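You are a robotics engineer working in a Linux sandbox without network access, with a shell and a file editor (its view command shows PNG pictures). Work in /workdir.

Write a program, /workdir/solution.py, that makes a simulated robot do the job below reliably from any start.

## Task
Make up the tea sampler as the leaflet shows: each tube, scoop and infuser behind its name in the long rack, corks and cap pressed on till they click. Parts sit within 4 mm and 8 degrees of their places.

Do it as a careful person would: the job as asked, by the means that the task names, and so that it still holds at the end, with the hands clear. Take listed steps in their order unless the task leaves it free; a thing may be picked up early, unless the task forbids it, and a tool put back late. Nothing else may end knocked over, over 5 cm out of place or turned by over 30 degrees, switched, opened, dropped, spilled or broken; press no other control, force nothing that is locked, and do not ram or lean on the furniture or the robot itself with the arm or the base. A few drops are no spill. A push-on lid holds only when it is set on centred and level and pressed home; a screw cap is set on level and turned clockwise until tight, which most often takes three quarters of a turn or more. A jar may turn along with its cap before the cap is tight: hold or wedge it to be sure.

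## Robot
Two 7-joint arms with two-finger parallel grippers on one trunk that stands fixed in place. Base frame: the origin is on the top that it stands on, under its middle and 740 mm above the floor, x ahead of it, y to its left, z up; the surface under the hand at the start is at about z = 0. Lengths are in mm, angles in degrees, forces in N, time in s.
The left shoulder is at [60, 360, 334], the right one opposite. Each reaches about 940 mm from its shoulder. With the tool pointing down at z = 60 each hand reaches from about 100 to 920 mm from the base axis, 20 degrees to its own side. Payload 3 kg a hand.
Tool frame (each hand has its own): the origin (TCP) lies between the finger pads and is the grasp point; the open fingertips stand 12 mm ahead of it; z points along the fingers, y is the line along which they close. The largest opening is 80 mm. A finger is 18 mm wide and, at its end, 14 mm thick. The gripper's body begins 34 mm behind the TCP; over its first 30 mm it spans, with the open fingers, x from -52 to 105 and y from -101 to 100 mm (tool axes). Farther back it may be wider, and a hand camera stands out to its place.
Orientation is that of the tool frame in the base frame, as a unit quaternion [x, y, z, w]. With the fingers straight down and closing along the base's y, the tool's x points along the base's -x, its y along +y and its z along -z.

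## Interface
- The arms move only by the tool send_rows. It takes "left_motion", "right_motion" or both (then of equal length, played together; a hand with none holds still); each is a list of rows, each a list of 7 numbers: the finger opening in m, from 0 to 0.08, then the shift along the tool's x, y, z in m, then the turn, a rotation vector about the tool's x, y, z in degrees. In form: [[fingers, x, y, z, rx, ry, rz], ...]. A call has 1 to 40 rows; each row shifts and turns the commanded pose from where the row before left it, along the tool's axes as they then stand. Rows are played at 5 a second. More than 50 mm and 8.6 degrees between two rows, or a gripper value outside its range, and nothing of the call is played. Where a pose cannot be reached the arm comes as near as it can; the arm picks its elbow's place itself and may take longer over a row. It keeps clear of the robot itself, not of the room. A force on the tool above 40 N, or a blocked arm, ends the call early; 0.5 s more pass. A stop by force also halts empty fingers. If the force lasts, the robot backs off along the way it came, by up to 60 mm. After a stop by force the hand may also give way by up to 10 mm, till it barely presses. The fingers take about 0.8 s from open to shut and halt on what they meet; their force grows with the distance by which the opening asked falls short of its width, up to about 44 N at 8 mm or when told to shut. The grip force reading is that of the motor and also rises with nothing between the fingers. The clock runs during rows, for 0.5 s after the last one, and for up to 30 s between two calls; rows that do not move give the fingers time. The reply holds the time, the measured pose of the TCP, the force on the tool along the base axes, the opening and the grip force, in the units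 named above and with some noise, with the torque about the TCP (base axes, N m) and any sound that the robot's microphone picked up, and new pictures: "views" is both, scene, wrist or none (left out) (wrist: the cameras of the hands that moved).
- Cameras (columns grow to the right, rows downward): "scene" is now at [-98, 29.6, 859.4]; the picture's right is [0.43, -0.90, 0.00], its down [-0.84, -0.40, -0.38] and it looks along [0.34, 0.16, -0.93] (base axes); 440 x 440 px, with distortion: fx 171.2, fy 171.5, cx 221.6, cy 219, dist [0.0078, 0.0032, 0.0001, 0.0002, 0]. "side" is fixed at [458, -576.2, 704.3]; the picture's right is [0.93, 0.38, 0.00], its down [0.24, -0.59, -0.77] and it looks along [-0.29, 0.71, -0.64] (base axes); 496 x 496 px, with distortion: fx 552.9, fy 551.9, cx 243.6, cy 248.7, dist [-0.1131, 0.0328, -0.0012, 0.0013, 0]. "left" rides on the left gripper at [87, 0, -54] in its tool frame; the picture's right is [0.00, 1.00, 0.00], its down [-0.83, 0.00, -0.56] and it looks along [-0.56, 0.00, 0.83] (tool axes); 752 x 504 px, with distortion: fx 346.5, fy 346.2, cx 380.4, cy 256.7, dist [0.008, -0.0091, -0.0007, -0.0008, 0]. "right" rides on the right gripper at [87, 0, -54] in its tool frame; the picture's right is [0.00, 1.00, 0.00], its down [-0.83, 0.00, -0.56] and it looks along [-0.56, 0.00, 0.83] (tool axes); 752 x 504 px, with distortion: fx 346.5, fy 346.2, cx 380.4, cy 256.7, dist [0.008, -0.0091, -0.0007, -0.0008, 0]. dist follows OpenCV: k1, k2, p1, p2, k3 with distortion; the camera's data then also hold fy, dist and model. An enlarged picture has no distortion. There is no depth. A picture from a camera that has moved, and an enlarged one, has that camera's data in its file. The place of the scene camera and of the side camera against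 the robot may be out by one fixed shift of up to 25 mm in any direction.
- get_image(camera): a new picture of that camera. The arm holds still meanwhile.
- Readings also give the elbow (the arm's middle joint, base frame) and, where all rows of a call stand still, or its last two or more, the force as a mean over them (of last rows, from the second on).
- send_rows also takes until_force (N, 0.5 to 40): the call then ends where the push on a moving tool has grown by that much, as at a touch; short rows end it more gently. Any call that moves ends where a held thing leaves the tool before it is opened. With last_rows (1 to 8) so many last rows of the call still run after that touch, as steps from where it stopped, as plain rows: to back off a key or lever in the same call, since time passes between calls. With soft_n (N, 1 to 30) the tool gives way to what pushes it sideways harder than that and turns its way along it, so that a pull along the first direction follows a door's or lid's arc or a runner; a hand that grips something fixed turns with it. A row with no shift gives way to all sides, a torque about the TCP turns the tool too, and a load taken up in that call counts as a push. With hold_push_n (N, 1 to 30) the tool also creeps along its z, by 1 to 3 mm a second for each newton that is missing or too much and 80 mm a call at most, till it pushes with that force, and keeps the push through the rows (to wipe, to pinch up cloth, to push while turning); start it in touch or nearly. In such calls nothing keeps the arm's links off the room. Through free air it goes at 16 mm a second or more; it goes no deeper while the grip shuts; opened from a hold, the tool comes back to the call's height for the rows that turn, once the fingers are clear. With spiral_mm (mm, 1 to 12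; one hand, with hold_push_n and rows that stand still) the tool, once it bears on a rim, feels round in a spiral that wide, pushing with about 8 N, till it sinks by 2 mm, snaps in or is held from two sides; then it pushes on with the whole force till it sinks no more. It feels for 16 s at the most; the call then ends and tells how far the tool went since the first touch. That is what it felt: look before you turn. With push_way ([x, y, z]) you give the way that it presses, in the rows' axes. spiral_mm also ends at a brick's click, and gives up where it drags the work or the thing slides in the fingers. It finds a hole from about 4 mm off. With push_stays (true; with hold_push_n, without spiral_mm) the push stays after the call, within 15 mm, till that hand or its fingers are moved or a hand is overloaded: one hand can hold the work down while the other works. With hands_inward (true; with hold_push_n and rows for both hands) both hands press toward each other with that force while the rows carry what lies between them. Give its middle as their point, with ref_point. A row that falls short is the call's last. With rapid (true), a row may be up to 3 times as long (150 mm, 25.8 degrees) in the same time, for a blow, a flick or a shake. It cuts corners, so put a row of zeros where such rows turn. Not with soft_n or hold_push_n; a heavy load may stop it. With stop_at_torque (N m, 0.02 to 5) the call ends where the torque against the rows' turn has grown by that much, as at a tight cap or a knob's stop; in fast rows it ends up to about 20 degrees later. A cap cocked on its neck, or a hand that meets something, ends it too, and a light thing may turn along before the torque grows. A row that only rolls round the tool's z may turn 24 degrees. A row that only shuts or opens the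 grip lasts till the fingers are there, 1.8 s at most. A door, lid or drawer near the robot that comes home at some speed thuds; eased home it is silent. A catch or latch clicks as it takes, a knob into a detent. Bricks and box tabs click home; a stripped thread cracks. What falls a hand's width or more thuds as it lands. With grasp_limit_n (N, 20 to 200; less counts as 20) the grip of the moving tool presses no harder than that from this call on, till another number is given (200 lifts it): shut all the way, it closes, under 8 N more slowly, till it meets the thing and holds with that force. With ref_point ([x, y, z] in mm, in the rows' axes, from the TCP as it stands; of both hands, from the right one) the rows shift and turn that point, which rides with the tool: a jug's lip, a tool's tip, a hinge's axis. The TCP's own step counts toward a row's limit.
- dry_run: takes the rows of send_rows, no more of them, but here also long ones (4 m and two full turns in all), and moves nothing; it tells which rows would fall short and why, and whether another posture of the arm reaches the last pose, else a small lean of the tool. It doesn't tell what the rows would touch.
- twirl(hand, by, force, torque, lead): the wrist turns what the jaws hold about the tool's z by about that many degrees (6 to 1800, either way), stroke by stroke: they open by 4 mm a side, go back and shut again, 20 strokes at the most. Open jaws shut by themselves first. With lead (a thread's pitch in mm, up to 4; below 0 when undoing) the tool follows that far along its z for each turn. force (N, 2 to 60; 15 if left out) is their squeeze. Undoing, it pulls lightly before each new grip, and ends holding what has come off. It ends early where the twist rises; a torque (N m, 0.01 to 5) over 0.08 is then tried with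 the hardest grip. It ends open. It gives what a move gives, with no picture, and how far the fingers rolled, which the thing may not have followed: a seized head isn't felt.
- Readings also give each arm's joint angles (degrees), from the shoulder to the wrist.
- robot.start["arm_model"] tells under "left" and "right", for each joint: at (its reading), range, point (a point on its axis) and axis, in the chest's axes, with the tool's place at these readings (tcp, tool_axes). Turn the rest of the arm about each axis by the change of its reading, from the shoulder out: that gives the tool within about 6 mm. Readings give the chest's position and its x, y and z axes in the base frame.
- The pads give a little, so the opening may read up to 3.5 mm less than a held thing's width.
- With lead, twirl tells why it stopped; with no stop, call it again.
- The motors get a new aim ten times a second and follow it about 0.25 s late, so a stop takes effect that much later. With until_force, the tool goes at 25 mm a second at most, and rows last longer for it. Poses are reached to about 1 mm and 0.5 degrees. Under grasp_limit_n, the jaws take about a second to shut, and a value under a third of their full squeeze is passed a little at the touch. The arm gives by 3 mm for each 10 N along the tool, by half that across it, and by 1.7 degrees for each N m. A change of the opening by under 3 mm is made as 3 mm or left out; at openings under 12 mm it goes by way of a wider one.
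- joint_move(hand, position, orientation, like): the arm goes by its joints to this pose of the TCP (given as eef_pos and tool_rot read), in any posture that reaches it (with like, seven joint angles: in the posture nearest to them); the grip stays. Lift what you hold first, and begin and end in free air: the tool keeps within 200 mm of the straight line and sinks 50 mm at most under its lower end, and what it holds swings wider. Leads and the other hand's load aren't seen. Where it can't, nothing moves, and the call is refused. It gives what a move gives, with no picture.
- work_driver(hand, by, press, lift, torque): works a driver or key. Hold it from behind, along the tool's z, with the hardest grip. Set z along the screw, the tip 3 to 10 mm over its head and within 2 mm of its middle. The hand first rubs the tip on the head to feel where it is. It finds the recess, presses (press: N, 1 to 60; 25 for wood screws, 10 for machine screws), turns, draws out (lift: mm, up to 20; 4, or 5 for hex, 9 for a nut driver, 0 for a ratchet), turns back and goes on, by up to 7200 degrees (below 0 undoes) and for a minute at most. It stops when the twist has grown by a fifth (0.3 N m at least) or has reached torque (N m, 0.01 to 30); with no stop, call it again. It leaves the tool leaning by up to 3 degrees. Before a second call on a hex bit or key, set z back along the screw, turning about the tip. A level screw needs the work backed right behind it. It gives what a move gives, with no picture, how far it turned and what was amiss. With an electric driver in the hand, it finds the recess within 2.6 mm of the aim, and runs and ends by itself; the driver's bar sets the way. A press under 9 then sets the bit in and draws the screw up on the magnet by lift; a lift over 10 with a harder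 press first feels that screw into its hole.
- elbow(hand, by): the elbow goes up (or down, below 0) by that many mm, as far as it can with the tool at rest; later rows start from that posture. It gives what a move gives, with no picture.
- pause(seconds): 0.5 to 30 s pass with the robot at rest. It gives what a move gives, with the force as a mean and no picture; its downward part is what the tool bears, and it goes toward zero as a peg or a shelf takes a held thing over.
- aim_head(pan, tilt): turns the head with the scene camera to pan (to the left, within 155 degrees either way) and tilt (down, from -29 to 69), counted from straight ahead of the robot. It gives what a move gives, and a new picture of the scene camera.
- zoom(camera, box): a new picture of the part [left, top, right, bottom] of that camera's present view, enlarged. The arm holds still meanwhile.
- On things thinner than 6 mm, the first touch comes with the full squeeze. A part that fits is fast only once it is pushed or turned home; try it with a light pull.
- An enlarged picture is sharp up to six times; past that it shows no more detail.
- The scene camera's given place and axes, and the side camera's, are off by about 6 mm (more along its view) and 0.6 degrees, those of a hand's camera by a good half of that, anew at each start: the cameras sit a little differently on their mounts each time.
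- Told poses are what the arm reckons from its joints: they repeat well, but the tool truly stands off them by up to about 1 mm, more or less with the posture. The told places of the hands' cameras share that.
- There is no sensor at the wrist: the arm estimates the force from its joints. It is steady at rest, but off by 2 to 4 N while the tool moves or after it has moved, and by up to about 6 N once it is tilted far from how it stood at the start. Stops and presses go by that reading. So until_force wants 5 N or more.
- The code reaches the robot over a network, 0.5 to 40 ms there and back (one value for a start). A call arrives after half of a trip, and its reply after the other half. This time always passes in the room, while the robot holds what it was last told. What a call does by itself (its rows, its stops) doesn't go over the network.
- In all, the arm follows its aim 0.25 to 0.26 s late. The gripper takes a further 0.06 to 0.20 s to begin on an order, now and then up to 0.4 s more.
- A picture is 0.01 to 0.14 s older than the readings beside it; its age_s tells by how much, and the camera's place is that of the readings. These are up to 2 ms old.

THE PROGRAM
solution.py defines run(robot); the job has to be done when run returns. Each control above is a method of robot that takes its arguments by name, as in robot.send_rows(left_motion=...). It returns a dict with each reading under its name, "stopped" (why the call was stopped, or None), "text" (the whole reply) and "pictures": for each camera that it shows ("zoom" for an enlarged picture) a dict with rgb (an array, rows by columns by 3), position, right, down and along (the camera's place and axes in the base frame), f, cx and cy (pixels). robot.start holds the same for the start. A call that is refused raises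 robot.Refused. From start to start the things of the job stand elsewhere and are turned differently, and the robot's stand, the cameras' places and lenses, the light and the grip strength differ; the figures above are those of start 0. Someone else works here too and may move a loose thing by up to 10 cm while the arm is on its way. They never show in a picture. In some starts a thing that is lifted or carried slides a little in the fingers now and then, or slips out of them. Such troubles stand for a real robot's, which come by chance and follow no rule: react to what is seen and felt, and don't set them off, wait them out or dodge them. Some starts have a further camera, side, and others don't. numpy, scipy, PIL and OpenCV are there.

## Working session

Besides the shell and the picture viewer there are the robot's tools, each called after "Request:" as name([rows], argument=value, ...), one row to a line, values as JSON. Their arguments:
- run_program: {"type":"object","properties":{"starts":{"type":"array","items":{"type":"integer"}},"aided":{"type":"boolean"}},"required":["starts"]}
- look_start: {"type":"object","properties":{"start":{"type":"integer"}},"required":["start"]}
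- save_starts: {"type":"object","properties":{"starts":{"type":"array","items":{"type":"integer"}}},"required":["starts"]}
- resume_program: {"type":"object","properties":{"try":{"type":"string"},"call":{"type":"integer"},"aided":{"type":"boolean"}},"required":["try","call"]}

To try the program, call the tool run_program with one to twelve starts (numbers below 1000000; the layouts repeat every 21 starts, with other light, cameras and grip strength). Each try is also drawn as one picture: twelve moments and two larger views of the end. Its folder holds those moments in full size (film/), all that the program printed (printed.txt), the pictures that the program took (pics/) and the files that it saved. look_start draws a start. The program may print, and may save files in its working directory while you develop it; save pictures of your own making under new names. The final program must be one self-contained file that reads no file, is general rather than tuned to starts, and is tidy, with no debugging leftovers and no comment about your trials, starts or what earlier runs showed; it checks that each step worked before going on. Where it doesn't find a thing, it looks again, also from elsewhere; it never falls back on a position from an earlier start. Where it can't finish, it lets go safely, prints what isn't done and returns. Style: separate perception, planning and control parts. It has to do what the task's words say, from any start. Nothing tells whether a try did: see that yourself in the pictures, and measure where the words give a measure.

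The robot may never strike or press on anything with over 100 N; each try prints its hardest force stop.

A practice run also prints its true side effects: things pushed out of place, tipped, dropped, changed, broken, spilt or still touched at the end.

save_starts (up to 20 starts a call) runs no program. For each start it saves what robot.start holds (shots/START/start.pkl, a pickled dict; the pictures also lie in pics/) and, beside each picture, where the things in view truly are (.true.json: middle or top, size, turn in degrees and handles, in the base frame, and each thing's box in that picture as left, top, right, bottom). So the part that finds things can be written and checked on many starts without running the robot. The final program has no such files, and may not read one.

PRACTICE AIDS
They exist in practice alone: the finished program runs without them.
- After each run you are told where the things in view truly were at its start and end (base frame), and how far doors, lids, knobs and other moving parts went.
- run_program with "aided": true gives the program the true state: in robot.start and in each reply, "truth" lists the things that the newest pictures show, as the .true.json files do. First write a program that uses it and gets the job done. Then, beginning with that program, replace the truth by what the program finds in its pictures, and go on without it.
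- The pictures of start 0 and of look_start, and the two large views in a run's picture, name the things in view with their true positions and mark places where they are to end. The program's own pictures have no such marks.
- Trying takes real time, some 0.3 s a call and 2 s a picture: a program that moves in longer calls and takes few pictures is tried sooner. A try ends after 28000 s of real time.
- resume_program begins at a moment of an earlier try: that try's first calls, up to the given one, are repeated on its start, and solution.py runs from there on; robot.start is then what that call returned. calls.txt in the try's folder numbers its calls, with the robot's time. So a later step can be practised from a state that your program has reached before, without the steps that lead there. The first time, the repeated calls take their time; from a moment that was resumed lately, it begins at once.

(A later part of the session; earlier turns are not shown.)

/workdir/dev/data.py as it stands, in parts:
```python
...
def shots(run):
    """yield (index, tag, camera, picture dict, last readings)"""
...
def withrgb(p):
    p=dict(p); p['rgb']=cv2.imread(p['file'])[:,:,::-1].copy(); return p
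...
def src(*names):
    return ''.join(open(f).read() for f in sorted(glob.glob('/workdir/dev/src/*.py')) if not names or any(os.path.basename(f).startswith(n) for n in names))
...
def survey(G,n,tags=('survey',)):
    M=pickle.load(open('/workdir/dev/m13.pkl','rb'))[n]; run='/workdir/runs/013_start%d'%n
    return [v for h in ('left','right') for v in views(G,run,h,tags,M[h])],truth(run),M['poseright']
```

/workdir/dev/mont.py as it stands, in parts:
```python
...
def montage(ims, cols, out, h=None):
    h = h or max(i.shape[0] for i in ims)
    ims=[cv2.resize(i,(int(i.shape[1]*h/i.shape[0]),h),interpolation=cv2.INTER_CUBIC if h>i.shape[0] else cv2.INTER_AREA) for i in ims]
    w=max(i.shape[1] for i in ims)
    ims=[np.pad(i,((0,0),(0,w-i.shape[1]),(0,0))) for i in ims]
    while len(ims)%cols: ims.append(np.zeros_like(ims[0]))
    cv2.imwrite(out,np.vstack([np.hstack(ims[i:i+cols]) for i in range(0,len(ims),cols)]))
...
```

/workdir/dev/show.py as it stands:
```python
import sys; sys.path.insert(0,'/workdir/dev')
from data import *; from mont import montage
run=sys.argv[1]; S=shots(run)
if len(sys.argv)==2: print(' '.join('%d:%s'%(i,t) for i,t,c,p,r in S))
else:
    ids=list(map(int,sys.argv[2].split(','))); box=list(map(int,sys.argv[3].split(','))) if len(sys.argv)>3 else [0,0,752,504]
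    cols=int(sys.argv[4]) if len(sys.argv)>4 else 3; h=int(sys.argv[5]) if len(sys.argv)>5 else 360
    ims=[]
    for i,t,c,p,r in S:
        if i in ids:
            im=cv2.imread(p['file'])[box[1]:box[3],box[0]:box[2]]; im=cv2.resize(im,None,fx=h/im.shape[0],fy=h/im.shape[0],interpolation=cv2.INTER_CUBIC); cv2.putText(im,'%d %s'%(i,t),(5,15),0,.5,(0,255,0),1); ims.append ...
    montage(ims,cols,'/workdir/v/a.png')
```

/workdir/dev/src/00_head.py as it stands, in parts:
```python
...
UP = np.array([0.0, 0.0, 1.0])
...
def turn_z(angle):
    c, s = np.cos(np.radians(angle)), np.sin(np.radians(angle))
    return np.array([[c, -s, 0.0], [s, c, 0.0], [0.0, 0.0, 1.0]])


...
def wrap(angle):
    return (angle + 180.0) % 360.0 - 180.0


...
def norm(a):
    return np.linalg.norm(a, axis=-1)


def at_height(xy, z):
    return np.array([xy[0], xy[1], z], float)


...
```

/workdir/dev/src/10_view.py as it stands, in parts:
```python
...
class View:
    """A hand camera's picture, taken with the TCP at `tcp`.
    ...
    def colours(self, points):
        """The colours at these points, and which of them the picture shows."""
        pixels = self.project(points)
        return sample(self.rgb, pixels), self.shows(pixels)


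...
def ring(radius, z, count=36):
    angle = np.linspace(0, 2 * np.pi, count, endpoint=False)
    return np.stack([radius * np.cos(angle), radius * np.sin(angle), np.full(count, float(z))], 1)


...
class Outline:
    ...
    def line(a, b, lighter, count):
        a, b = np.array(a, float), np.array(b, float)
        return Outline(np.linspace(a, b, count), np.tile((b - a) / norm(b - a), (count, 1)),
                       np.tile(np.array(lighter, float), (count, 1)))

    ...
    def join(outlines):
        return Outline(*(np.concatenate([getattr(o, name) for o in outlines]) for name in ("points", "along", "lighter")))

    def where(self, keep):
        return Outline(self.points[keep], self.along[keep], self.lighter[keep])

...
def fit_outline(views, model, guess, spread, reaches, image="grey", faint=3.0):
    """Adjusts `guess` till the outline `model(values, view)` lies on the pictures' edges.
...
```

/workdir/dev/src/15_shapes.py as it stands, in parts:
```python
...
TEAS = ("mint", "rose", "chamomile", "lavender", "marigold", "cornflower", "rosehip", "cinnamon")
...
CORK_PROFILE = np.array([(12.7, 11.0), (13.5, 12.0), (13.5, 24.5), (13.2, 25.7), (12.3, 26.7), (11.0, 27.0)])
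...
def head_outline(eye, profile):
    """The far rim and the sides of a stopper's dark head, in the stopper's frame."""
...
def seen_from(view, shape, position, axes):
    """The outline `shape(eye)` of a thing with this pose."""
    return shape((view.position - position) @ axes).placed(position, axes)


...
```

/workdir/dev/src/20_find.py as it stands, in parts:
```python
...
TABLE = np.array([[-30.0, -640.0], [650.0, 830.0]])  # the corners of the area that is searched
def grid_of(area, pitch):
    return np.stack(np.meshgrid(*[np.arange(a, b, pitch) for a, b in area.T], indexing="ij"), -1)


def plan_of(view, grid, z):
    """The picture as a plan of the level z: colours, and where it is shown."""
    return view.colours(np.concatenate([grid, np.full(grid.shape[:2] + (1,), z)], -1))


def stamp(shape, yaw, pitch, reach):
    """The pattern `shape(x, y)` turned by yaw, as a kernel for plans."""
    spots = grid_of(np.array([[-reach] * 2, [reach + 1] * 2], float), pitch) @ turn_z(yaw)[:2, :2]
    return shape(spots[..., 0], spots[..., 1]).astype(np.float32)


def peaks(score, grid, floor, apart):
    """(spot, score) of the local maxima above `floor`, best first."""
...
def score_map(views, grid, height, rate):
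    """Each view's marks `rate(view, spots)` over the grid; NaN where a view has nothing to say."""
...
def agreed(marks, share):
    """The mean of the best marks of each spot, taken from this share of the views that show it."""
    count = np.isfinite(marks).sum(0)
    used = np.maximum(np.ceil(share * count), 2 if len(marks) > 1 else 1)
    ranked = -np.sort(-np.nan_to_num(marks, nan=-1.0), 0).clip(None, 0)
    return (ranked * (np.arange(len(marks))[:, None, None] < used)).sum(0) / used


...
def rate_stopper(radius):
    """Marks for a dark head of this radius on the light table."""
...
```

```bash
cd /workdir && cat > dev/an7.py <<'EOF'
import sys,time; sys.path.insert(0,'dev')
from data import *; from mont import montage
exec(src()); np.set_printoptions(precision=1,suppress=True,linewidth=200)
def find_leaflets(views, pitch=5.0):
    def edge(x, y):
        paper, table = (np.abs(x - 14) < 12) & (np.abs(y) < 210), (np.abs(x + 14) < 12) & (np.abs(y) < 210)
        beside = (np.abs(x - 14) < 12) & (np.abs(np.abs(y) - 230) < 20)
        return (1.0*paper - table - beside) / paper.sum()
    grid = grid_of(TABLE+[[0,-200],[0,0]], pitch)
    plans = [plan_of(view, grid, 0.0) for view in views]
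    pale = [np.where(shown, (colour.min(2) / (colour.max(2) + 30) > 0.55), np.nan) for colour, shown in plans]
    count=np.isfinite(pale).sum(0)
    paper = (np.nansum(pale,0)/np.maximum(count,1)).astype(np.float32)
    yaws=np.arange(-40,41,2.0)
    scores=np.array([cv2.filter2D(paper,-1,stamp(edge,yaw,pitch,260),borderType=cv2.BORDER_CONSTANT) for yaw in yaws])
    return paper,[(p,round(s,2),yaws[scores.argmax(0)[tuple(np.round((p-grid[0,0])/pitch).astype(int))]]) for p,s in peaks(scores.max(0),grid,.2,300)]
ims=[]
for n in range(21,33):
    S,T,rp=survey(globals(),n); t0=time.time()
    paper,L=find_leaflets(S); print(n,L,round(time.time()-t0,1))
    g=grid_of(TABLE+[[0,-200],[0,0]],2.5); pl=[plan_of(v,g,0.) for v in S]
    im=(sum(c*s[...,None] for c,s in pl)/np.maximum(sum(s for c,s in pl),1)[...,None]).astype(np.uint8)[:,:,::-1].copy()
    for p,s,y in L:
        a,b=[((p+k*210*turn_z(y)[:2,1]-g[0,0])/2.5)[::-1].astype(int).tolist() for k in(-1,1)]; cv2.line(im,a,b,(0,255,0),1)
    ims.append(im)
montage(ims,3,'v/a.png',215)
EOF
python3 dev/an7.py
```

```text
21 [(array([440., 210.]), 0.9, np.float64(-8.0)), (array([ 460., -710.]), 0.67, np.float64(0.0)), (array([ -30., -405.]), 0.61, np.float64(0.0)), (array([-30., 390.]), 0.59, np.float64(0.0)), (array([420., 800.]), 0.43, np.float64(2.0))] 0.2
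22 [(array([460., -40.]), 0.94, np.float64(-2.0)), (array([445., 655.]), 0.77, np.float64(0.0)), (array([-30., 470.]), 0.74, np.float64(0.0)), (array([ -30., -470.]), 0.68, np.float64(0.0)), (array([ 505., -840.]), 0.43, np.float64(-2.0))] 0.1
23 [(array([515., 185.]), 0.96, np.float64(0.0)), (array([ 505., -660.]), 0.88, np.float64(0.0)), (array([ -30., -385.]), 0.78, np.float64(0.0)), (array([-30., 330.]), 0.61, np.float64(0.0))] 0.1
24 [(array([485., 255.]), 0.94, np.float64(-4.0)), (array([ 505., -565.]), 0.9, np.float64(0.0)), (array([ -30., -395.]), 0.62, np.float64(0.0)), (array([-30., 385.]), 0.59, np.float64(0.0))] 0.1
25 [(array([510., 250.]), 0.91, np.float64(-4.0)), (array([ 510., -660.]), 0.78, np.float64(0.0)), (array([ -30., -405.]), 0.63, np.float64(0.0)), (array([-30., 400.]), 0.59, np.float64(0.0))] 0.1
26 [(array([510.,  75.]), 0.94, np.float64(4.0)), (array([ -30., -485.]), 0.67, np.float64(0.0)), (array([445., 620.]), 0.66, np.float64(0.0)), (array([-30., 390.]), 0.59, np.float64(0.0)), (array([ 510., -655.]), 0.51, np.float64(2.0))] 0.1
27 [(array([520., 105.]), 0.95, np.float64(0.0)), (array([445., 695.]), 0.77, np.float64(0.0)), (array([-30., 445.]), 0.63, np.float64(0.0)), (array([ -30., -435.]), 0.6, np.float64(0.0)), (array([ 510., -730.]), 0.45, np.float64(-2.0))] 0.1
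28 [(array([ 505., -145.]), 0.92, np.float64(4.0)), (array([445., 620.]), 0.88, np.float64(0.0)), (array([-30., 485.]), 0.8, np.float64(0.0)), (array([ -30., -455.]), 0.6, np.float64(0.0))] 0.1
29 [(array([490., -10.]), 0.95, np.float64(2.0)), (array([445., 620.]), 0.77, np.float64(0.0)), (array([ -30., -475.]), 0.76, np.float64(0.0)), (array([-30., 455.]), 0.62, np.float64(0.0)), (array([ 505., -840.]), 0.4, np.float64(-2.0))] 0.1
30 [(array([505., 190.]), 0.94, np.float64(4.0)), (array([ 505., -655.]), 0.87, np.float64(0.0)), (array([ -30., -400.]), 0.62, np.float64(0.0)), (array([-30., 400.]), 0.6, np.float64(0.0)), (array([440., 740.]), 0.31, np.float64(-2.0))] 0.1
31 [(array([430.,  45.]), 0.92, np.float64(12.0)), (array([445., 620.]), 0.87, np.float64(0.0)), (array([-30., 465.]), 0.7, np.float64(0.0)), (array([ -30., -455.]), 0.58, np.float64(0.0)), (array([ 510., -650.]), 0.32, np.float64(-2.0))] 0.1
32 [(array([485., 345.]), 0.93, np.float64(-2.0)), (array([ 510., -570.]), 0.8, np.float64(0.0)), (array([ -30., -410.]), 0.62, np.float64(0.0)), (array([-30., 390.]), 0.59, np.float64(0.0))] 0.1
```

View /workdir/v/a.png

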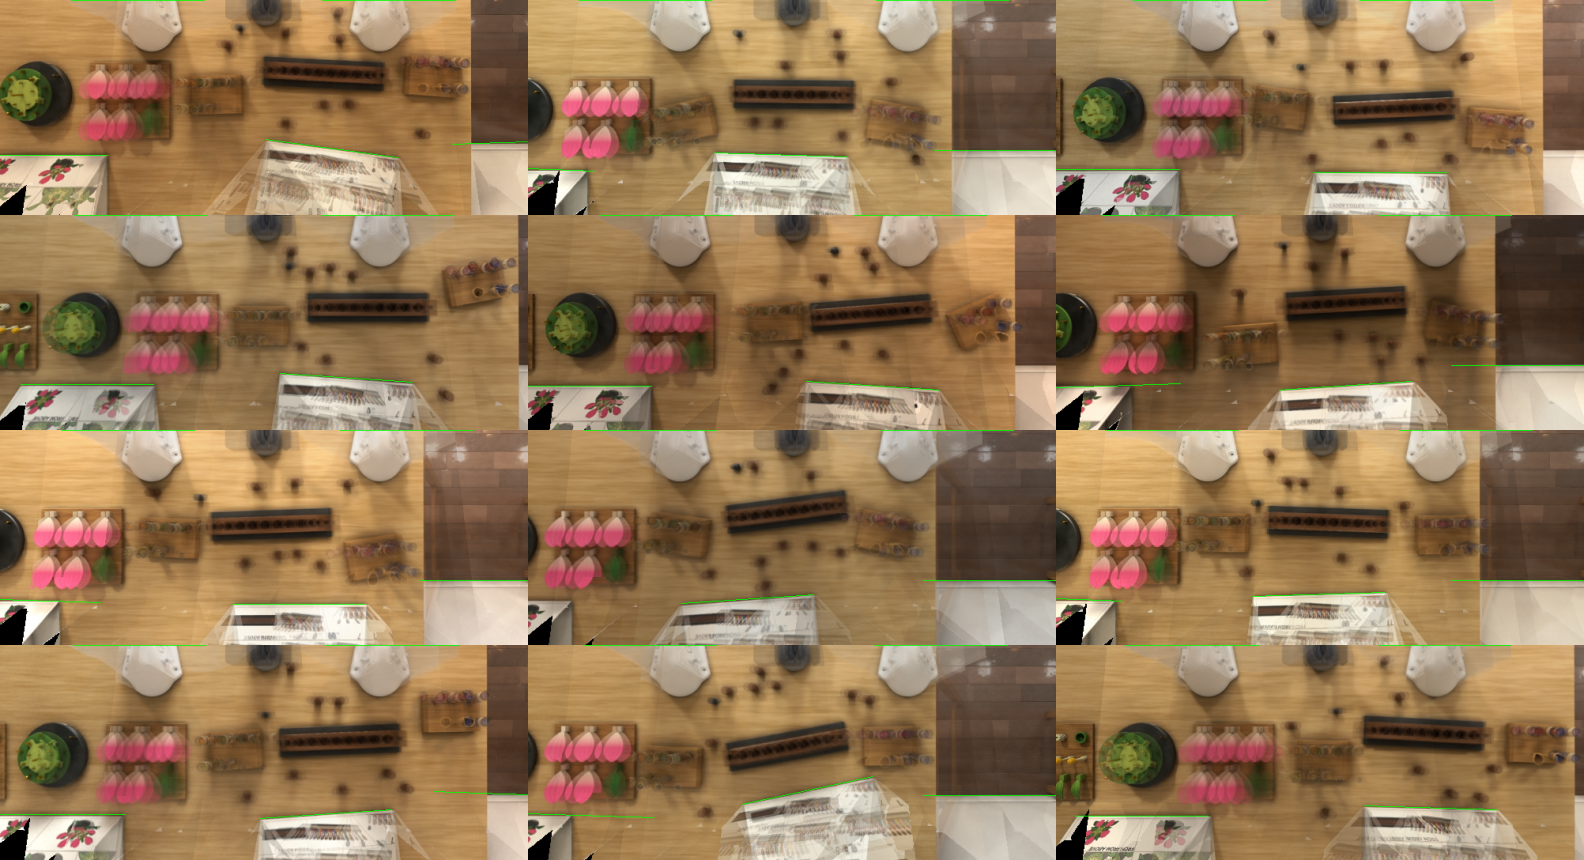

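```bash
cd /workdir && cat > dev/an7.py <<'EOF'
import sys,time; sys.path.insert(0,'dev')
from data import *; from mont import montage
exec(src()); np.set_printoptions(precision=1,suppress=True,linewidth=200)
def tint(colours):
    level=np.log(colours+8)
    return level[...,::2]-level[...,1:2]
ims=[]
for n in (21,22,26,28,31,24):
    S,T,rp=survey(globals(),n); t0=time.time()
    g=grid_of(TABLE+[[0,-200],[0,0]],2.5); pl=[plan_of(v,g,0.) for v in S]
    mid=norm(g-rp[:2])<260
    print(n,[np.median(tint(c[s&mid]),0).round(2).tolist() for c,s in pl if (s&mid).any()])
    d=[np.where(s,norm(tint(c)-np.median(tint(c[s&mid]),0)),np.nan) for c,s in pl if (s&mid).sum()>100]
    d=np.nanmedian(d,0)
    ims.append(cv2.applyColorMap((np.nan_to_num(d,nan=1)*500).clip(0,255).astype(np.uint8),cv2.COLORMAP_JET))
# leaflet slope by photo consistency
for n,(x,y,yaw) in ((21,(440,210,-8)),(31,(430,45,12))):
    S,T,rp=survey(globals(),n); res=[]
    for sl in range(40,80,2):
      for dx in range(-8,9,2):
        A=turn_z(yaw); u,w=np.meshgrid(np.arange(-200,200,2.),np.arange(5,200,2.))
        P=np.array([x+dx,y,0])+u[...,None]*A[:,1]+w[...,None]*(A[:,0]*np.cos(np.radians(sl))+UP*np.sin(np.radians(sl)))
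        C=[np.where(s,c.mean(-1)/np.median(c.mean(-1)[s]),np.nan) for c,s in (v.colours(P) for v in S) if s.sum()>500]
        res.append((np.nanmean(np.nanvar(C,0)),sl,dx))
    print(sorted(res)[:3]); _,sl,dx=min(res)
    u,w=np.meshgrid(np.arange(-260,260,1.),np.arange(400,-20,-1.)); P=np.array([x+dx,y,0])+u[...,None]*A[:,1]+w[...,None]*(A[:,0]*np.cos(np.radians(sl))+UP*np.sin(np.radians(sl)))
    p=withrgb([s for s in shots('runs/013_start%d'%n) if s[2]=='scene'][0][3]); v=View(p,np.zeros(3),80,np.zeros(6)); v.position=np.array(p['position'])
    ims.append(v.colours(P)[0].astype(np.uint8)[:,::-1,::-1].copy())
montage(ims,3,'v/a.png',215)
EOF
python3 dev/an7.py 2>&1 | grep -v -i warn
```

```text
  d=np.nanmedian(d,0)
  res.append((np.nanmean(np.nanvar(C,0)),sl,dx))
21 [[0.2800000011920929, -0.4699999988079071], [0.2800000011920929, -0.4699999988079071], [0.2800000011920929, -0.4699999988079071], [0.3100000023841858, -0.5], [0.3100000023841858, -0.5], [0.30000001192092896, -0.49000000953674316]]
22 [[0.2199999988079071, -0.41999998688697815], [0.20999999344348907, -0.4099999964237213], [0.20000000298023224, -0.4099999964237213], [0.20999999344348907, -0.41999998688697815], [0.20000000298023224, -0.4099999964237213], [0.20000000298023224, -0.4099999964237213]]
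26 [[0.27000001072883606, -0.4699999988079071], [0.25999999046325684, -0.46000000834465027], [0.27000001072883606, -0.44999998807907104], [0.30000001192092896, -0.46000000834465027], [0.30000001192092896, -0.46000000834465027], [0.30000001192092896, -0.44999998807907104]]
28 [[0.20000000298023224, -0.38999998569488525], [0.1899999976158142, -0.3799999952316284], [0.1899999976158142, -0.3799999952316284], [0.25999999046325684, -0.4300000071525574], [0.25999999046325684, -0.4300000071525574], [0.25999999046325684, -0.4300000071525574]]
31 [[0.20999999344348907, -0.4000000059604645], [0.20000000298023224, -0.4000000059604645], [0.20000000298023224, -0.38999998569488525], [0.25, -0.4399999976158142], [0.25, -0.4399999976158142], [0.25, -0.4300000071525574]]
24 [[0.23000000417232513, -0.38999998569488525], [0.23000000417232513, -0.38999998569488525], [0.23000000417232513, -0.38999998569488525], [0.23000000417232513, -0.4099999964237213], [0.2199999988079071, -0.3799999952316284], [0.2199999988079071, -0.3799999952316284]]
[(np.float32(0.0023108243), 60, -4), (np.float32(0.003403137), 62, 0), (np.float32(0.0036666822), 58, -8)]
[(np.float32(0.0031927084), 60, -4), (np.float32(0.003479631), 60, -2), (np.float32(0.004170128), 58, -8)]
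```

View /workdir/v/a.png

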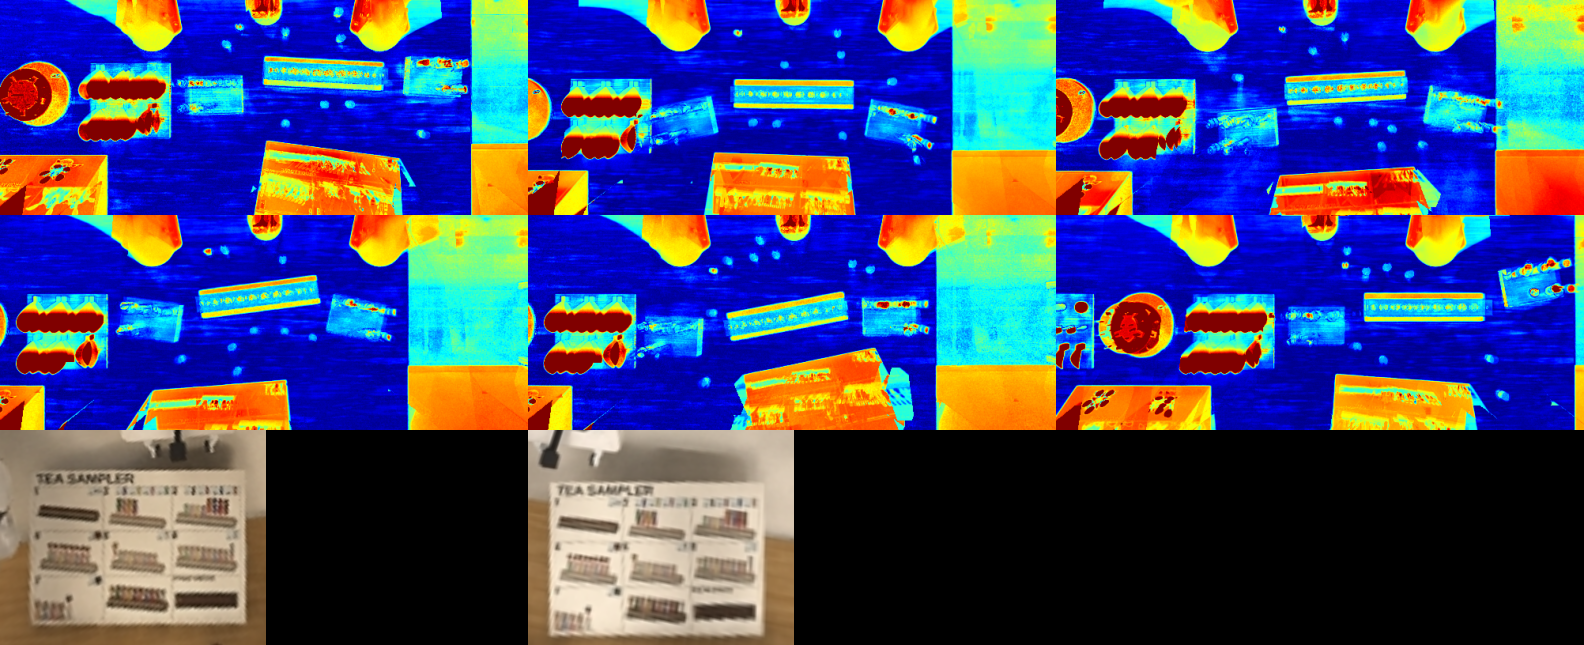

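```bash
cd /workdir && cat > dev/an8.py <<'EOF'
import sys,time,warnings; sys.path.insert(0,'dev'); warnings.simplefilter('ignore')
from data import *; from mont import montage
exec(src()); np.set_printoptions(precision=2,suppress=True,linewidth=200)
def tint(colours):
    level=np.log(colours+8)
    return level[...,::2]-level[...,1:2]
CAP_PROFILE=np.array([(9.7,9.0),(10.5,10.0),(10.5,23.5),(10.1,24.8),(9.2,25.7),(8.0,26.0)])
ims=[]
for n in range(21,33):
    S,T,rp=survey(globals(),n); t0=time.time()
    g=grid_of(TABLE,3.); pl=[plan_of(v,g,0.) for v in S]; mid=norm(g-rp[:2])<260
    wood=[np.median(tint(c[s&mid]),0) for c,s in pl]
    d=np.nanmin([np.where(s,norm(tint(c)-w),np.nan) for (c,s),w in zip(pl,wood)],0)
    bare=(np.nan_to_num(d,nan=1)<0.08).astype(np.float32)
    def ringk(x,y):
        k=np.abs(np.hypot(x,y)-24)<5; return k/k.sum()
    around=cv2.filter2D(bare,-1,stamp(ringk,0,3.,30))
    a=np.maximum(agreed(score_map(S,g,26,rate_stopper(13.5)),.7),agreed(score_map(S,g,26,rate_stopper(10.5)),.7))
    P=np.array([t['centre'][:2] for t in T if 'cork' in t['name']])
    print(n,round(time.time()-t0,1))
    out=[]
    for p,s in peaks(a*(around>.4),g,.08,18)[:12]:
        V=[v for v in S if v.colours(at_height(p,26)[None])[1][0]]
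        F=[fit_outline(V,lambda x,v:seen_from(v,lambda e:head_outline(e,pr),at_height(x,0),np.eye(3)),p,[3,3],(3,2,2)) for pr in (CORK_PROFILE,CAP_PROFILE)]
        tt=np.median([np.median(tint(v.colours(ring(6,26,8)+at_height(p,0))[0]),0)-w for v,w in zip(S,wood) if v in V],0)
        out.append('%d,%d s%.2f a%.1f f%.1f/%.1f t%.2f,%.2f%s'%(*p,s,around[tuple(np.round((p-g[0,0])/3).astype(int))],F[0].support,F[1].support,*tt,' e%.1f'%norm(P-F[0].values).min() if norm(P-p).min()<10 else ''))
    print('   ',' | '.join(out))
EOF
python3 dev/an8.py
```

```text
21 1.7
    114,-118 s0.44 a1.0 f0.9/0.4 t0.13,0.10 | 63,-79 s0.43 a1.0 f0.5/1.0 t-0.22,0.39 | 99,230 s0.42 a1.0 f0.9/0.3 t0.13,0.08 e0.2 | 390,485 s0.42 a1.0 f1.0/0.5 t0.14,0.05 e0.7 | 357,62 s0.41 a1.0 f1.0/0.5 t0.16,0.01 e0.4 | 21,224 s0.41 a1.0 f0.7/0.3 t0.10,0.15 e0.8 | 300,182 s0.38 a1.0 f0.9/0.4 t0.17,-0.03 | 300,260 s0.37 a1.0 f0.9/0.5 t0.18,-0.03 | 75,62 s0.36 a1.0 f0.9/0.5 t0.11,0.11 e1.2 | 228,11 s0.28 a0.5 f0.3/0.5 t-0.13,0.28 | 246,344 s0.26 a0.4 f0.5/0.5 t-0.15,0.27 | 249,617 s0.24 a0.7 f0.5/0.3 t-0.14,0.35
22 1.5
    147,146 s0.46 a1.0 f0.9/0.4 t0.15,0.04 e0.6 | 81,137 s0.45 a1.0 f0.9/0.4 t0.12,0.11 e1.4 | 177,-25 s0.44 a1.0 f0.9/0.4 t0.15,0.05 | 81,-172 s0.44 a1.0 f0.5/1.0 t-0.21,0.38 | 468,383 s0.40 a0.9 f1.0/0.6 t0.10,0.12 e0.7 | 228,302 s0.39 a1.0 f0.9/0.4 t0.15,0.03 e0.8 | 396,152 s0.35 a1.0 f1.0/0.5 t0.13,0.06 e0.5 | 357,-49 s0.31 a1.0 f1.0/0.5 t0.13,0.06 | 300,-166 s0.29 a0.5 f0.4/0.5 t-0.16,0.28 | 354,-121 s0.28 a1.0 f1.0/0.5 t0.14,0.05 | 303,167 s0.23 a0.5 f0.4/0.4 t-0.15,0.28 | 240,176 s0.19 a0.5 f0.4/0.2 t-0.14,0.29
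23 1.6
    174,194 s0.51 a1.0 f1.0/0.4 t0.17,0.03 e0.2 | 87,-160 s0.45 a1.0 f1.0/0.3 t0.10,0.14 | 183,-64 s0.45 a1.0 f0.4/1.0 t-0.20,0.38 | 153,449 s0.44 a1.0 f0.9/0.5 t0.14,0.08 | 420,188 s0.42 a1.0 f1.0/0.5 t0.17,0.03 e0.3 | 177,89 s0.41 a1.0 f0.9/0.5 t0.17,0.03 e0.4 | 399,272 s0.38 a1.0 f1.0/0.5 t0.17,0.02 e0.5 | 465,-28 s0.38 a1.0 f1.0/0.5 t0.15,0.07 e0.4 | 465,401 s0.37 a1.0 f1.0/0.5 t0.13,0.08 | 264,392 s0.25 a0.5 f0.5/0.6 t-0.16,0.30 | 399,-640 s0.16 a0.4 f0.4/0.4 t-0.17,0.32 | 357,644 s0.16 a0.6 f0.6/0.3 t-0.01,0.32
24 1.6
    150,137 s0.46 a0.9 f0.9/0.5 t0.14,0.04 | 420,521 s0.44 a1.0 f1.0/0.6 t0.13,0.06 e1.2 | 138,203 s0.44 a1.0 f0.9/0.4 t0.13,0.07 | 162,269 s0.42 a1.0 f0.9/0.3 t0.14,0.04 | 531,557 s0.41 a1.0 f1.0/0.6 t0.10,0.08 e1.0 | 90,77 s0.40 a1.0 f0.9/0.6 t0.11,0.11 e1.5 | 423,191 s0.39 a1.0 f1.0/0.5 t0.12,0.06 e0.6 | 381,110 s0.34 a1.0 f1.0/0.6 t0.13,0.04 e0.5 | 135,71 s0.30 a1.0 f0.4/0.8 t-0.21,0.37 | 294,485 s0.29 a0.5 f0.4/0.5 t-0.16,0.27 | 276,509 s0.29 a0.5 f0.3/0.5 t0.09,0.01 | 246,509 s0.24 a0.5 f0.5/0.5 t0.12,-0.06
25 1.6
    90,224 s0.43 a1.0 f1.0/0.5 t0.11,0.10 e0.8 | 171,92 s0.41 a1.0 f0.9/0.4 t0.14,0.04 e1.3 | 510,-67 s0.41 a1.0 f1.0/0.6 t0.09,0.11 | 375,158 s0.40 a1.0 f1.0/0.5 t0.14,0.01 e0.2 | 405,278 s0.39 a1.0 f1.0/0.6 t0.13,0.04 e0.8 | 405,17 s0.39 a1.0 f1.0/0.6 t0.13,0.05 e1.1 | 135,251 s0.37 a1.0 f0.8/0.5 t0.14,0.06 | 462,-31 s0.34 a1.0 f1.0/0.6 t0.10,0.09 | 90,128 s0.27 a1.0 f0.4/0.4 t-0.19,0.32 | 351,650 s0.25 a0.6 f0.6/0.5 t0.11,-0.21 | 228,407 s0.25 a0.6 f0.7/0.5 t-0.16,0.30 | 324,656 s0.23 a0.5 f0.6/0.4 t-0.19,0.51
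26 1.6
    216,-256 s0.47 a1.0 f0.7/0.6 t0.17,-0.03 | 93,71 s0.45 a1.0 f0.7/0.5 t0.12,0.10 e1.8 | 72,-118 s0.44 a1.0 f0.5/0.7 t-0.21,0.37 | 135,-25 s0.39 a1.0 f0.8/0.5 t0.15,0.04 | 423,311 s0.34 a1.0 f0.9/0.4 t0.11,0.08 e0.9 | 273,242 s0.34 a0.5 f0.6/0.5 t-0.16,0.25 | 291,-91 s0.25 a0.4 f0.5/0.5 t-0.13,0.26 | 348,53 s0.23 a1.0 f0.7/0.5 t0.16,-0.03 e0.2 | 426,185 s0.23 a1.0 f0.7/0.5 t0.13,0.05 e1.4 | 375,218 s0.23 a1.0 f0.7/0.5 t0.16,-0.00 | 564,-127 s0.21 a0.5 f0.3/0.3 t-0.18,0.30 | 357,158 s0.18 a1.0 f0.7/0.5 t0.15,-0.01 e1.3
27 1.6
    186,-205 s0.49 a1.0 f0.5/1.0 t-0.20,0.37 | 141,92 s0.44 a1.0 f1.0/0.4 t0.15,0.07 e0.8 | 150,-31 s0.44 a1.0 f1.0/0.4 t0.14,0.07 e0.6 | 141,254 s0.42 a1.0 f1.0/0.4 t0.14,0.05 e0.9 | 357,98 s0.40 a1.0 f1.0/0.5 t0.18,-0.00 e0.2 | 393,170 s0.37 a1.0 f1.0/0.5 t0.17,0.02 | 363,35 s0.37 a1.0 f1.0/0.5 t0.17,0.01 | 387,-64 s0.36 a1.0 f1.0/0.5 t0.15,0.05 e0.4 | 306,-151 s0.33 a0.4 f0.3/0.4 t-0.15,0.28 | 171,-349 s0.32 a1.0 f1.0/0.5 t0.16,0.00 | 294,191 s0.24 a0.5 f0.3/0.5 t-0.13,0.28 | 396,413 s0.20 a0.5 f0.3/0.5 t-0.09,0.42
28 1.7
    117,53 s0.44 a1.0 f0.9/0.4 t0.11,0.10 | 87,-124 s0.42 a1.0 f0.9/0.4 t0.11,0.12 e1.0 | 354,146 s0.38 a1.0 f0.8/0.4 t0.14,0.03 e0.8 | 420,-262 s0.37 a1.0 f0.9/0.5 t0.12,0.08 e0.3 | 333,-34 s0.35 a1.0 f0.9/0.4 t0.14,0.03 e0.5 | 456,-88 s0.33 a1.0 f1.0/0.5 t0.11,0.10 e0.3 | 336,59 s0.32 a1.0 f0.9/0.4 t0.15,0.03 | 384,-103 s0.32 a1.0 f0.9/0.5 t0.12,0.06 | 282,-184 s0.32 a0.6 f0.5/0.6 t-0.15,0.27 | 96,-175 s0.31 a1.0 f0.4/0.5 t-0.17,0.33 | 240,152 s0.27 a0.6 f0.3/0.5 t-0.14,0.27 | 561,-349 s0.22 a0.5 f0.3/0.4 t-0.16,0.31
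29 1.7
    204,-199 s0.45 a1.0 f0.5/1.0 t-0.19,0.35 | 135,-106 s0.45 a1.0 f0.9/0.5 t0.13,0.09 e0.6 | 207,257 s0.44 a1.0 f0.9/0.5 t0.17,0.01 e0.3 | 165,56 s0.44 a1.0 f0.9/0.4 t0.14,0.05 e0.9 | 51,-163 s0.41 a1.0 f0.9/0.5 t0.09,0.17 | 138,-55 s0.40 a1.0 f0.9/0.4 t0.13,0.09 | 405,152 s0.38 a1.0 f1.0/0.5 t0.15,0.05 e0.3 | 369,62 s0.37 a1.0 f1.0/0.5 t0.16,0.02 e0.5 | 411,-232 s0.35 a1.0 f1.0/0.5 t0.14,0.06 | 219,-148 s0.29 a0.5 f0.5/0.5 t-0.18,0.34 | 300,185 s0.28 a0.5 f0.4/0.4 t-0.13,0.26 | 288,-151 s0.19 a0.5 f0.4/0.4 t-0.14,0.26
30 1.7
    150,230 s0.49 a1.0 f0.9/0.5 t0.14,0.04 e1.3 | 147,164 s0.48 a1.0 f0.9/0.4 t0.13,0.05 e1.0 | 417,434 s0.44 a1.0 f1.0/0.5 t0.12,0.09 e0.4 | 192,-1 s0.42 a1.0 f0.4/0.9 t-0.19,0.35 | 372,380 s0.41 a1.0 f1.0/0.5 t0.14,0.04 | 51,77 s0.38 a0.9 f0.8/0.3 t0.10,0.10 e2.0 | 423,239 s0.37 a1.0 f1.0/0.5 t0.11,0.08 e0.4 | 378,89 s0.33 a1.0 f1.0/0.6 t0.13,0.05 | 447,-58 s0.32 a1.0 f1.0/0.5 t0.09,0.12 | 297,401 s0.23 a0.5 f0.4/0.5 t-0.16,0.29 | 255,416 s0.23 a0.5 f0.4/0.3 t0.19,-0.10 | 507,386 s0.20 a0.4 f0.4/0.4 t-0.13,0.28
31 1.7
    120,-202 s0.44 a1.0 f1.0/0.5 t0.12,0.10 | 129,182 s0.43 a1.0 f0.9/0.4 t0.15,0.05 e1.8 | 147,236 s0.43 a1.0 f0.9/0.4 t0.15,0.04 e1.0 | 111,-121 s0.43 a1.0 f0.9/0.3 t0.11,0.10 e1.5 | 60,-103 s0.42 a1.0 f0.9/0.3 t0.10,0.14 | 150,-247 s0.41 a1.0 f0.4/0.8 t-0.19,0.36 | 102,-52 s0.38 a1.0 f1.0/0.4 t0.12,0.11 e1.9 | 279,-250 s0.37 a1.0 f0.8/0.5 t0.16,-0.01 | 489,-274 s0.37 a1.0 f1.0/0.6 t0.11,0.09 e0.5 | 501,-148 s0.26 a0.4 f0.3/0.4 t-0.13,0.30 | 351,-175 s0.20 a0.4 f0.4/0.4 t-0.14,0.26 | 285,-190 s0.15 a0.5 f0.3/0.5 t-0.16,0.28
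32 1.7
    225,-97 s0.49 a1.0 f0.9/0.4 t0.17,0.01 | 135,242 s0.45 a1.0 f0.8/0.4 t0.15,0.07 | 363,299 s0.44 a1.0 f0.9/0.5 t0.16,0.00 e1.1 | 357,533 s0.41 a1.0 f1.0/0.5 t0.17,0.01 e0.6 | 492,11 s0.41 a1.0 f1.0/0.5 t0.12,0.07 e0.5 | 27,194 s0.40 a0.9 f0.8/0.3 t0.08,0.18 | 180,44 s0.40 a1.0 f0.5/0.8 t-0.20,0.38 | 435,398 s0.35 a1.0 f1.0/0.6 t0.13,0.06 e0.9 | 444,491 s0.33 a1.0 f1.0/0.5 t0.14,0.05 e0.3 | 291,482 s0.28 a0.4 f0.5/0.6 t-0.15,0.28 | 246,506 s0.24 a0.5 f0.4/0.4 t0.14,-0.00 | 519,137 s0.20 a0.5 f0.3/0.3 t-0.16,0.30
```

```bash
cd /workdir && python3 dev/show.py runs/010_start1; python3 dev/show.py runs/008_start1
```

```text
0:None 0:None 0:None 0:None 9:scoop 12:scoop 18:infuser 22:infuser 29:cap
0:None 0:None 0:None 0:None 9:mint pre 10:mint pre 11:mint pre 12:mint held 13:mint held 16:mint place 17:mint place 58:mint place 59:mint place 60:mint place 61:mint place 64:lav pre 65:lav pre 66:lav pre 67:lav held 68:lav held 71:lav place 72:lav place 89:lav place 90:lav place 91:lav place 92:lav place 97:cork pre 98:cork pre 99:cork pre 100:cork held 101:cork held 103:cork place 104:cork place 113:cork place 114:cork place 115:cork place 116:cork place
```

```bash
cd /workdir && cat > dev/an9.py <<'EOF'
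import sys; sys.path.insert(0,'dev')
from data import *; from mont import montage
ims=[]
for run,ids in (('runs/010_start1',(9,12,18,22,29)),('runs/008_start1',(9,11,13,16,17,97,99,101,103,104))):
    for i,t,c,p,r in shots(run):
        if i in ids:
            im=cv2.imread(p['file']); 
            if im.shape[1]==752: im=im[20:440,190:570]
            im=cv2.resize(im,None,fx=340/im.shape[0],fy=340/im.shape[0],interpolation=cv2.INTER_AREA); cv2.putText(im,'%d %s'%(i,t),(5,15),0,.5,(0,255,0),1); ims.append(im)
montage(ims,5,'v/a.png')
EOF
python3 dev/an9.py
```

```text
(no output)
```

View /workdir/v/a.png

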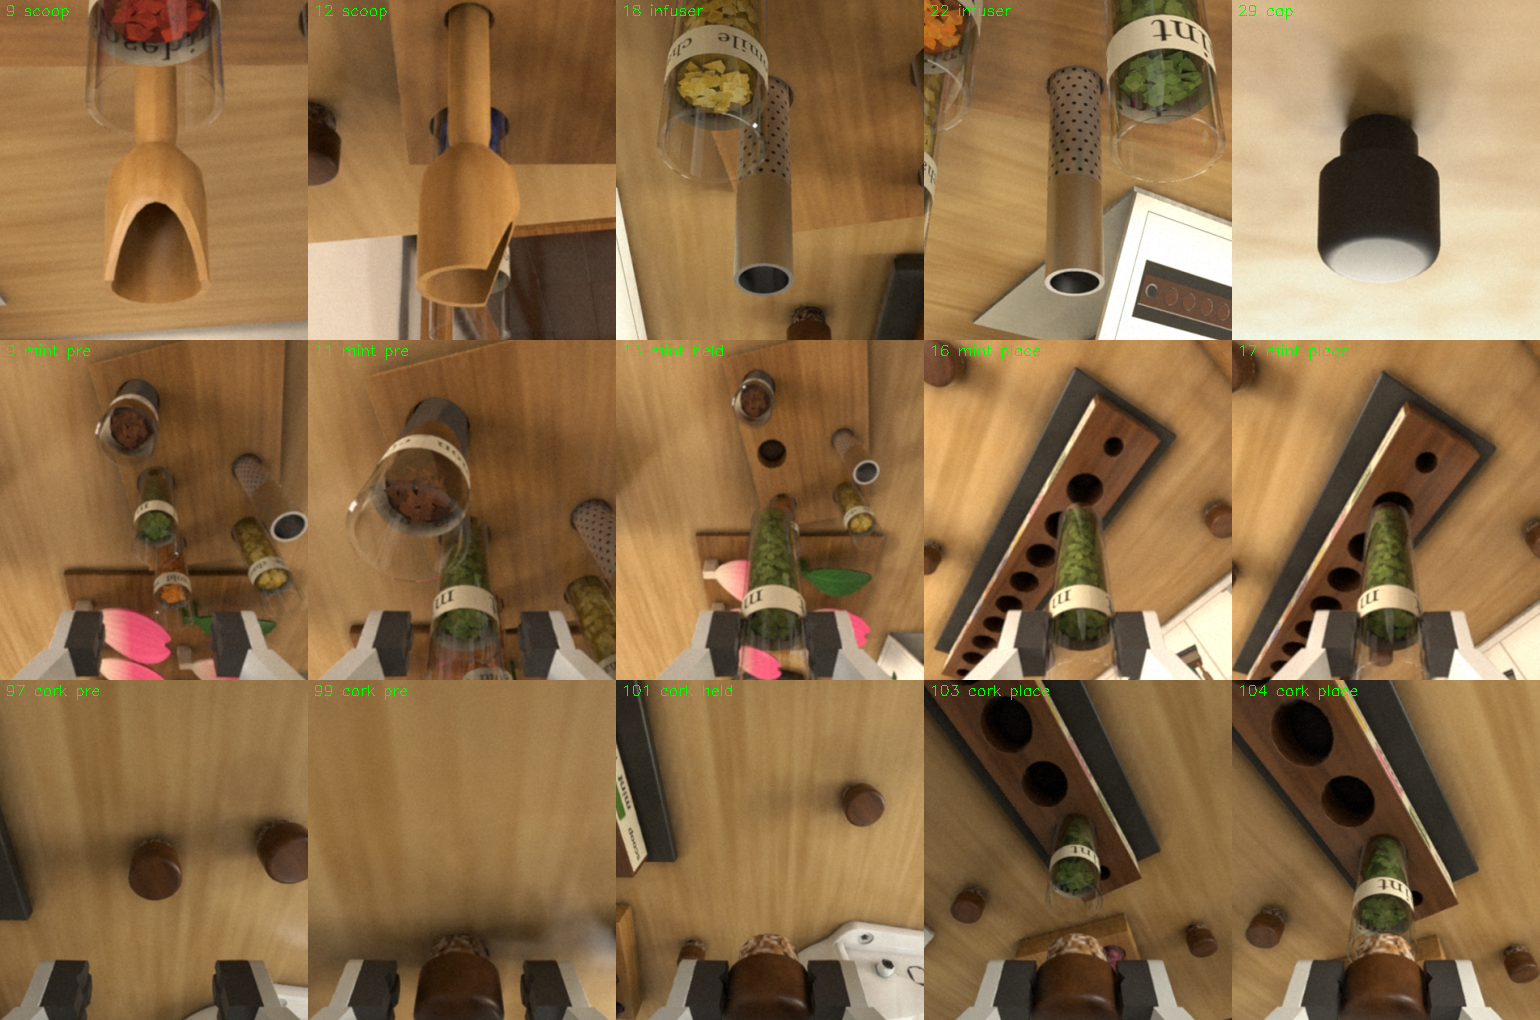

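```bash
cd /workdir && cat > dev/an10.py <<'EOF'
import sys,time,warnings; sys.path.insert(0,'dev'); warnings.simplefilter('ignore')
from data import *; from mont import montage
exec(src()); np.set_printoptions(precision=2,suppress=True,linewidth=200)
def tint(colours):
    level=np.log(colours+8)
    return level[...,::2]-level[...,1:2]
R={t:[] for t in TEAS}; R2={t:[] for t in TEAS}; E=[]
for n in range(21,33):
    S,T,rp=survey(globals(),n)
    g=grid_of(TABLE,8.); pl=[plan_of(v,g,0.) for v in S]; mid=norm(g-rp[:2])<260
    wood=[np.median(tint(c[s&mid]),0) for c,s in pl]
    for t in T:
        if 'tube' in t['name']:
            p=at_height(t['centre'],6); k=t['name'].split()[0]; out=[]
            for v,w in zip(S,wood):
                sl=norm((v.position-p)[:2])/(v.position[2]-82)
                c,s=v.colours(np.concatenate([ring(r,77,12) for r in (2,4,6)])+p)
                if s.all() and sl<.7: out.append(tint(np.median(c,0))-w)
            R[k].append(np.median(out,0))
            V=[v for v in S if v.colours(at_height(p,82)[None])[1][0] and norm((v.position-p)[:2])/(v.position[2]-82)>.2]
            f=fit_outline(V,lambda x,v:seen_from(v,band_outline,at_height(x,6),np.eye(3)),p[:2]+[2,-2],[3,3],(3,2,2),'white'); E.append((norm(f.values-p[:2]),f.support))
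    s=[t for t in T if 'scoop' in t['name']][0]; i=[t for t in T if 'infuser' in t['name']][0]; P={t['name'].split()[0]:np.array(t['centre'][:2]) for t in T if 'tube' in t['name']}
    def rel(t,a,b,c):
        d=P[a]-P[b]; yaw=np.degrees(np.arctan2(d[1],d[0]))-90; return ((np.array(t['centre'][:2])-P[c])@turn_z(yaw)[:2,:2]).round(1),round(wrap(t['yaw']+90-yaw),1)
    print(n,rel(s,'lavender','rose','rosehip'),rel(i,'cinnamon','marigold','mint'))
for k in TEAS: print(k,np.mean(R[k],0),np.std(R[k],0),np.abs(R[k]-np.mean(R[k],0)).max(0))
print(np.percentile(E,[0,5,50,95,100],axis=0))
EOF
python3 dev/an10.py
```

```text
21 (array([68.2, -0.3]), np.float64(-0.0)) (array([68. , -0.8]), np.float64(0.5))
22 (array([68.1,  0.3]), np.float64(-0.6)) (array([67.5,  0.1]), np.float64(0.1))
23 (array([68.2,  0.3]), np.float64(0.4)) (array([67.6,  0.3]), np.float64(-0.1))
24 (array([68.1, -0.3]), np.float64(-0.4)) (array([68.,  0.]), np.float64(0.0))
25 (array([68.5, -0.3]), np.float64(-0.5)) (array([68.1,  0.5]), np.float64(0.0))
26 (array([68.2, -0.1]), np.float64(-0.1)) (array([68.2,  0.3]), np.float64(0.1))
27 (array([67.9,  0.5]), np.float64(0.1)) (array([68.1,  0.5]), np.float64(-0.0))
28 (array([67.5,  0.5]), np.float64(0.4)) (array([67.7,  0.6]), np.float64(-0.0))
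29 (array([68. ,  0.8]), np.float64(0.0)) (array([68. , -0.8]), np.float64(-0.0))
30 (array([68. ,  0.2]), np.float64(-0.5)) (array([68.2,  0.3]), np.float64(0.0))
31 (array([68. ,  0.2]), np.float64(-0.5)) (array([68.1, -0.1]), np.float64(0.5))
32 (array([68. ,  0.3]), np.float64(-0.0)) (array([68. ,  0.2]), np.float64(-0.0))
mint [-0.35 -0.2 ] [0.02 0.01] [0.04 0.02]
rose [0.25 0.45] [0.02 0.01] [0.03 0.02]
chamomile [-0.05 -0.27] [0.01 0.02] [0.03 0.04]
lavender [-0.05  0.72] [0.01 0.04] [0.02 0.08]
marigold [ 0.3  -0.49] [0.01 0.03] [0.02 0.08]
cornflower [-0.38  0.84] [0.04 0.03] [0.07 0.06]
rosehip [0.63 0.15] [0.05 0.02] [0.1  0.04]
cinnamon [0.16 0.06] [0.01 0.02] [0.04 0.03]
[[0.01 0.57]
 [0.13 0.67]
 [0.61 0.75]
 [1.25 0.85]
 [1.47 0.89]]
```

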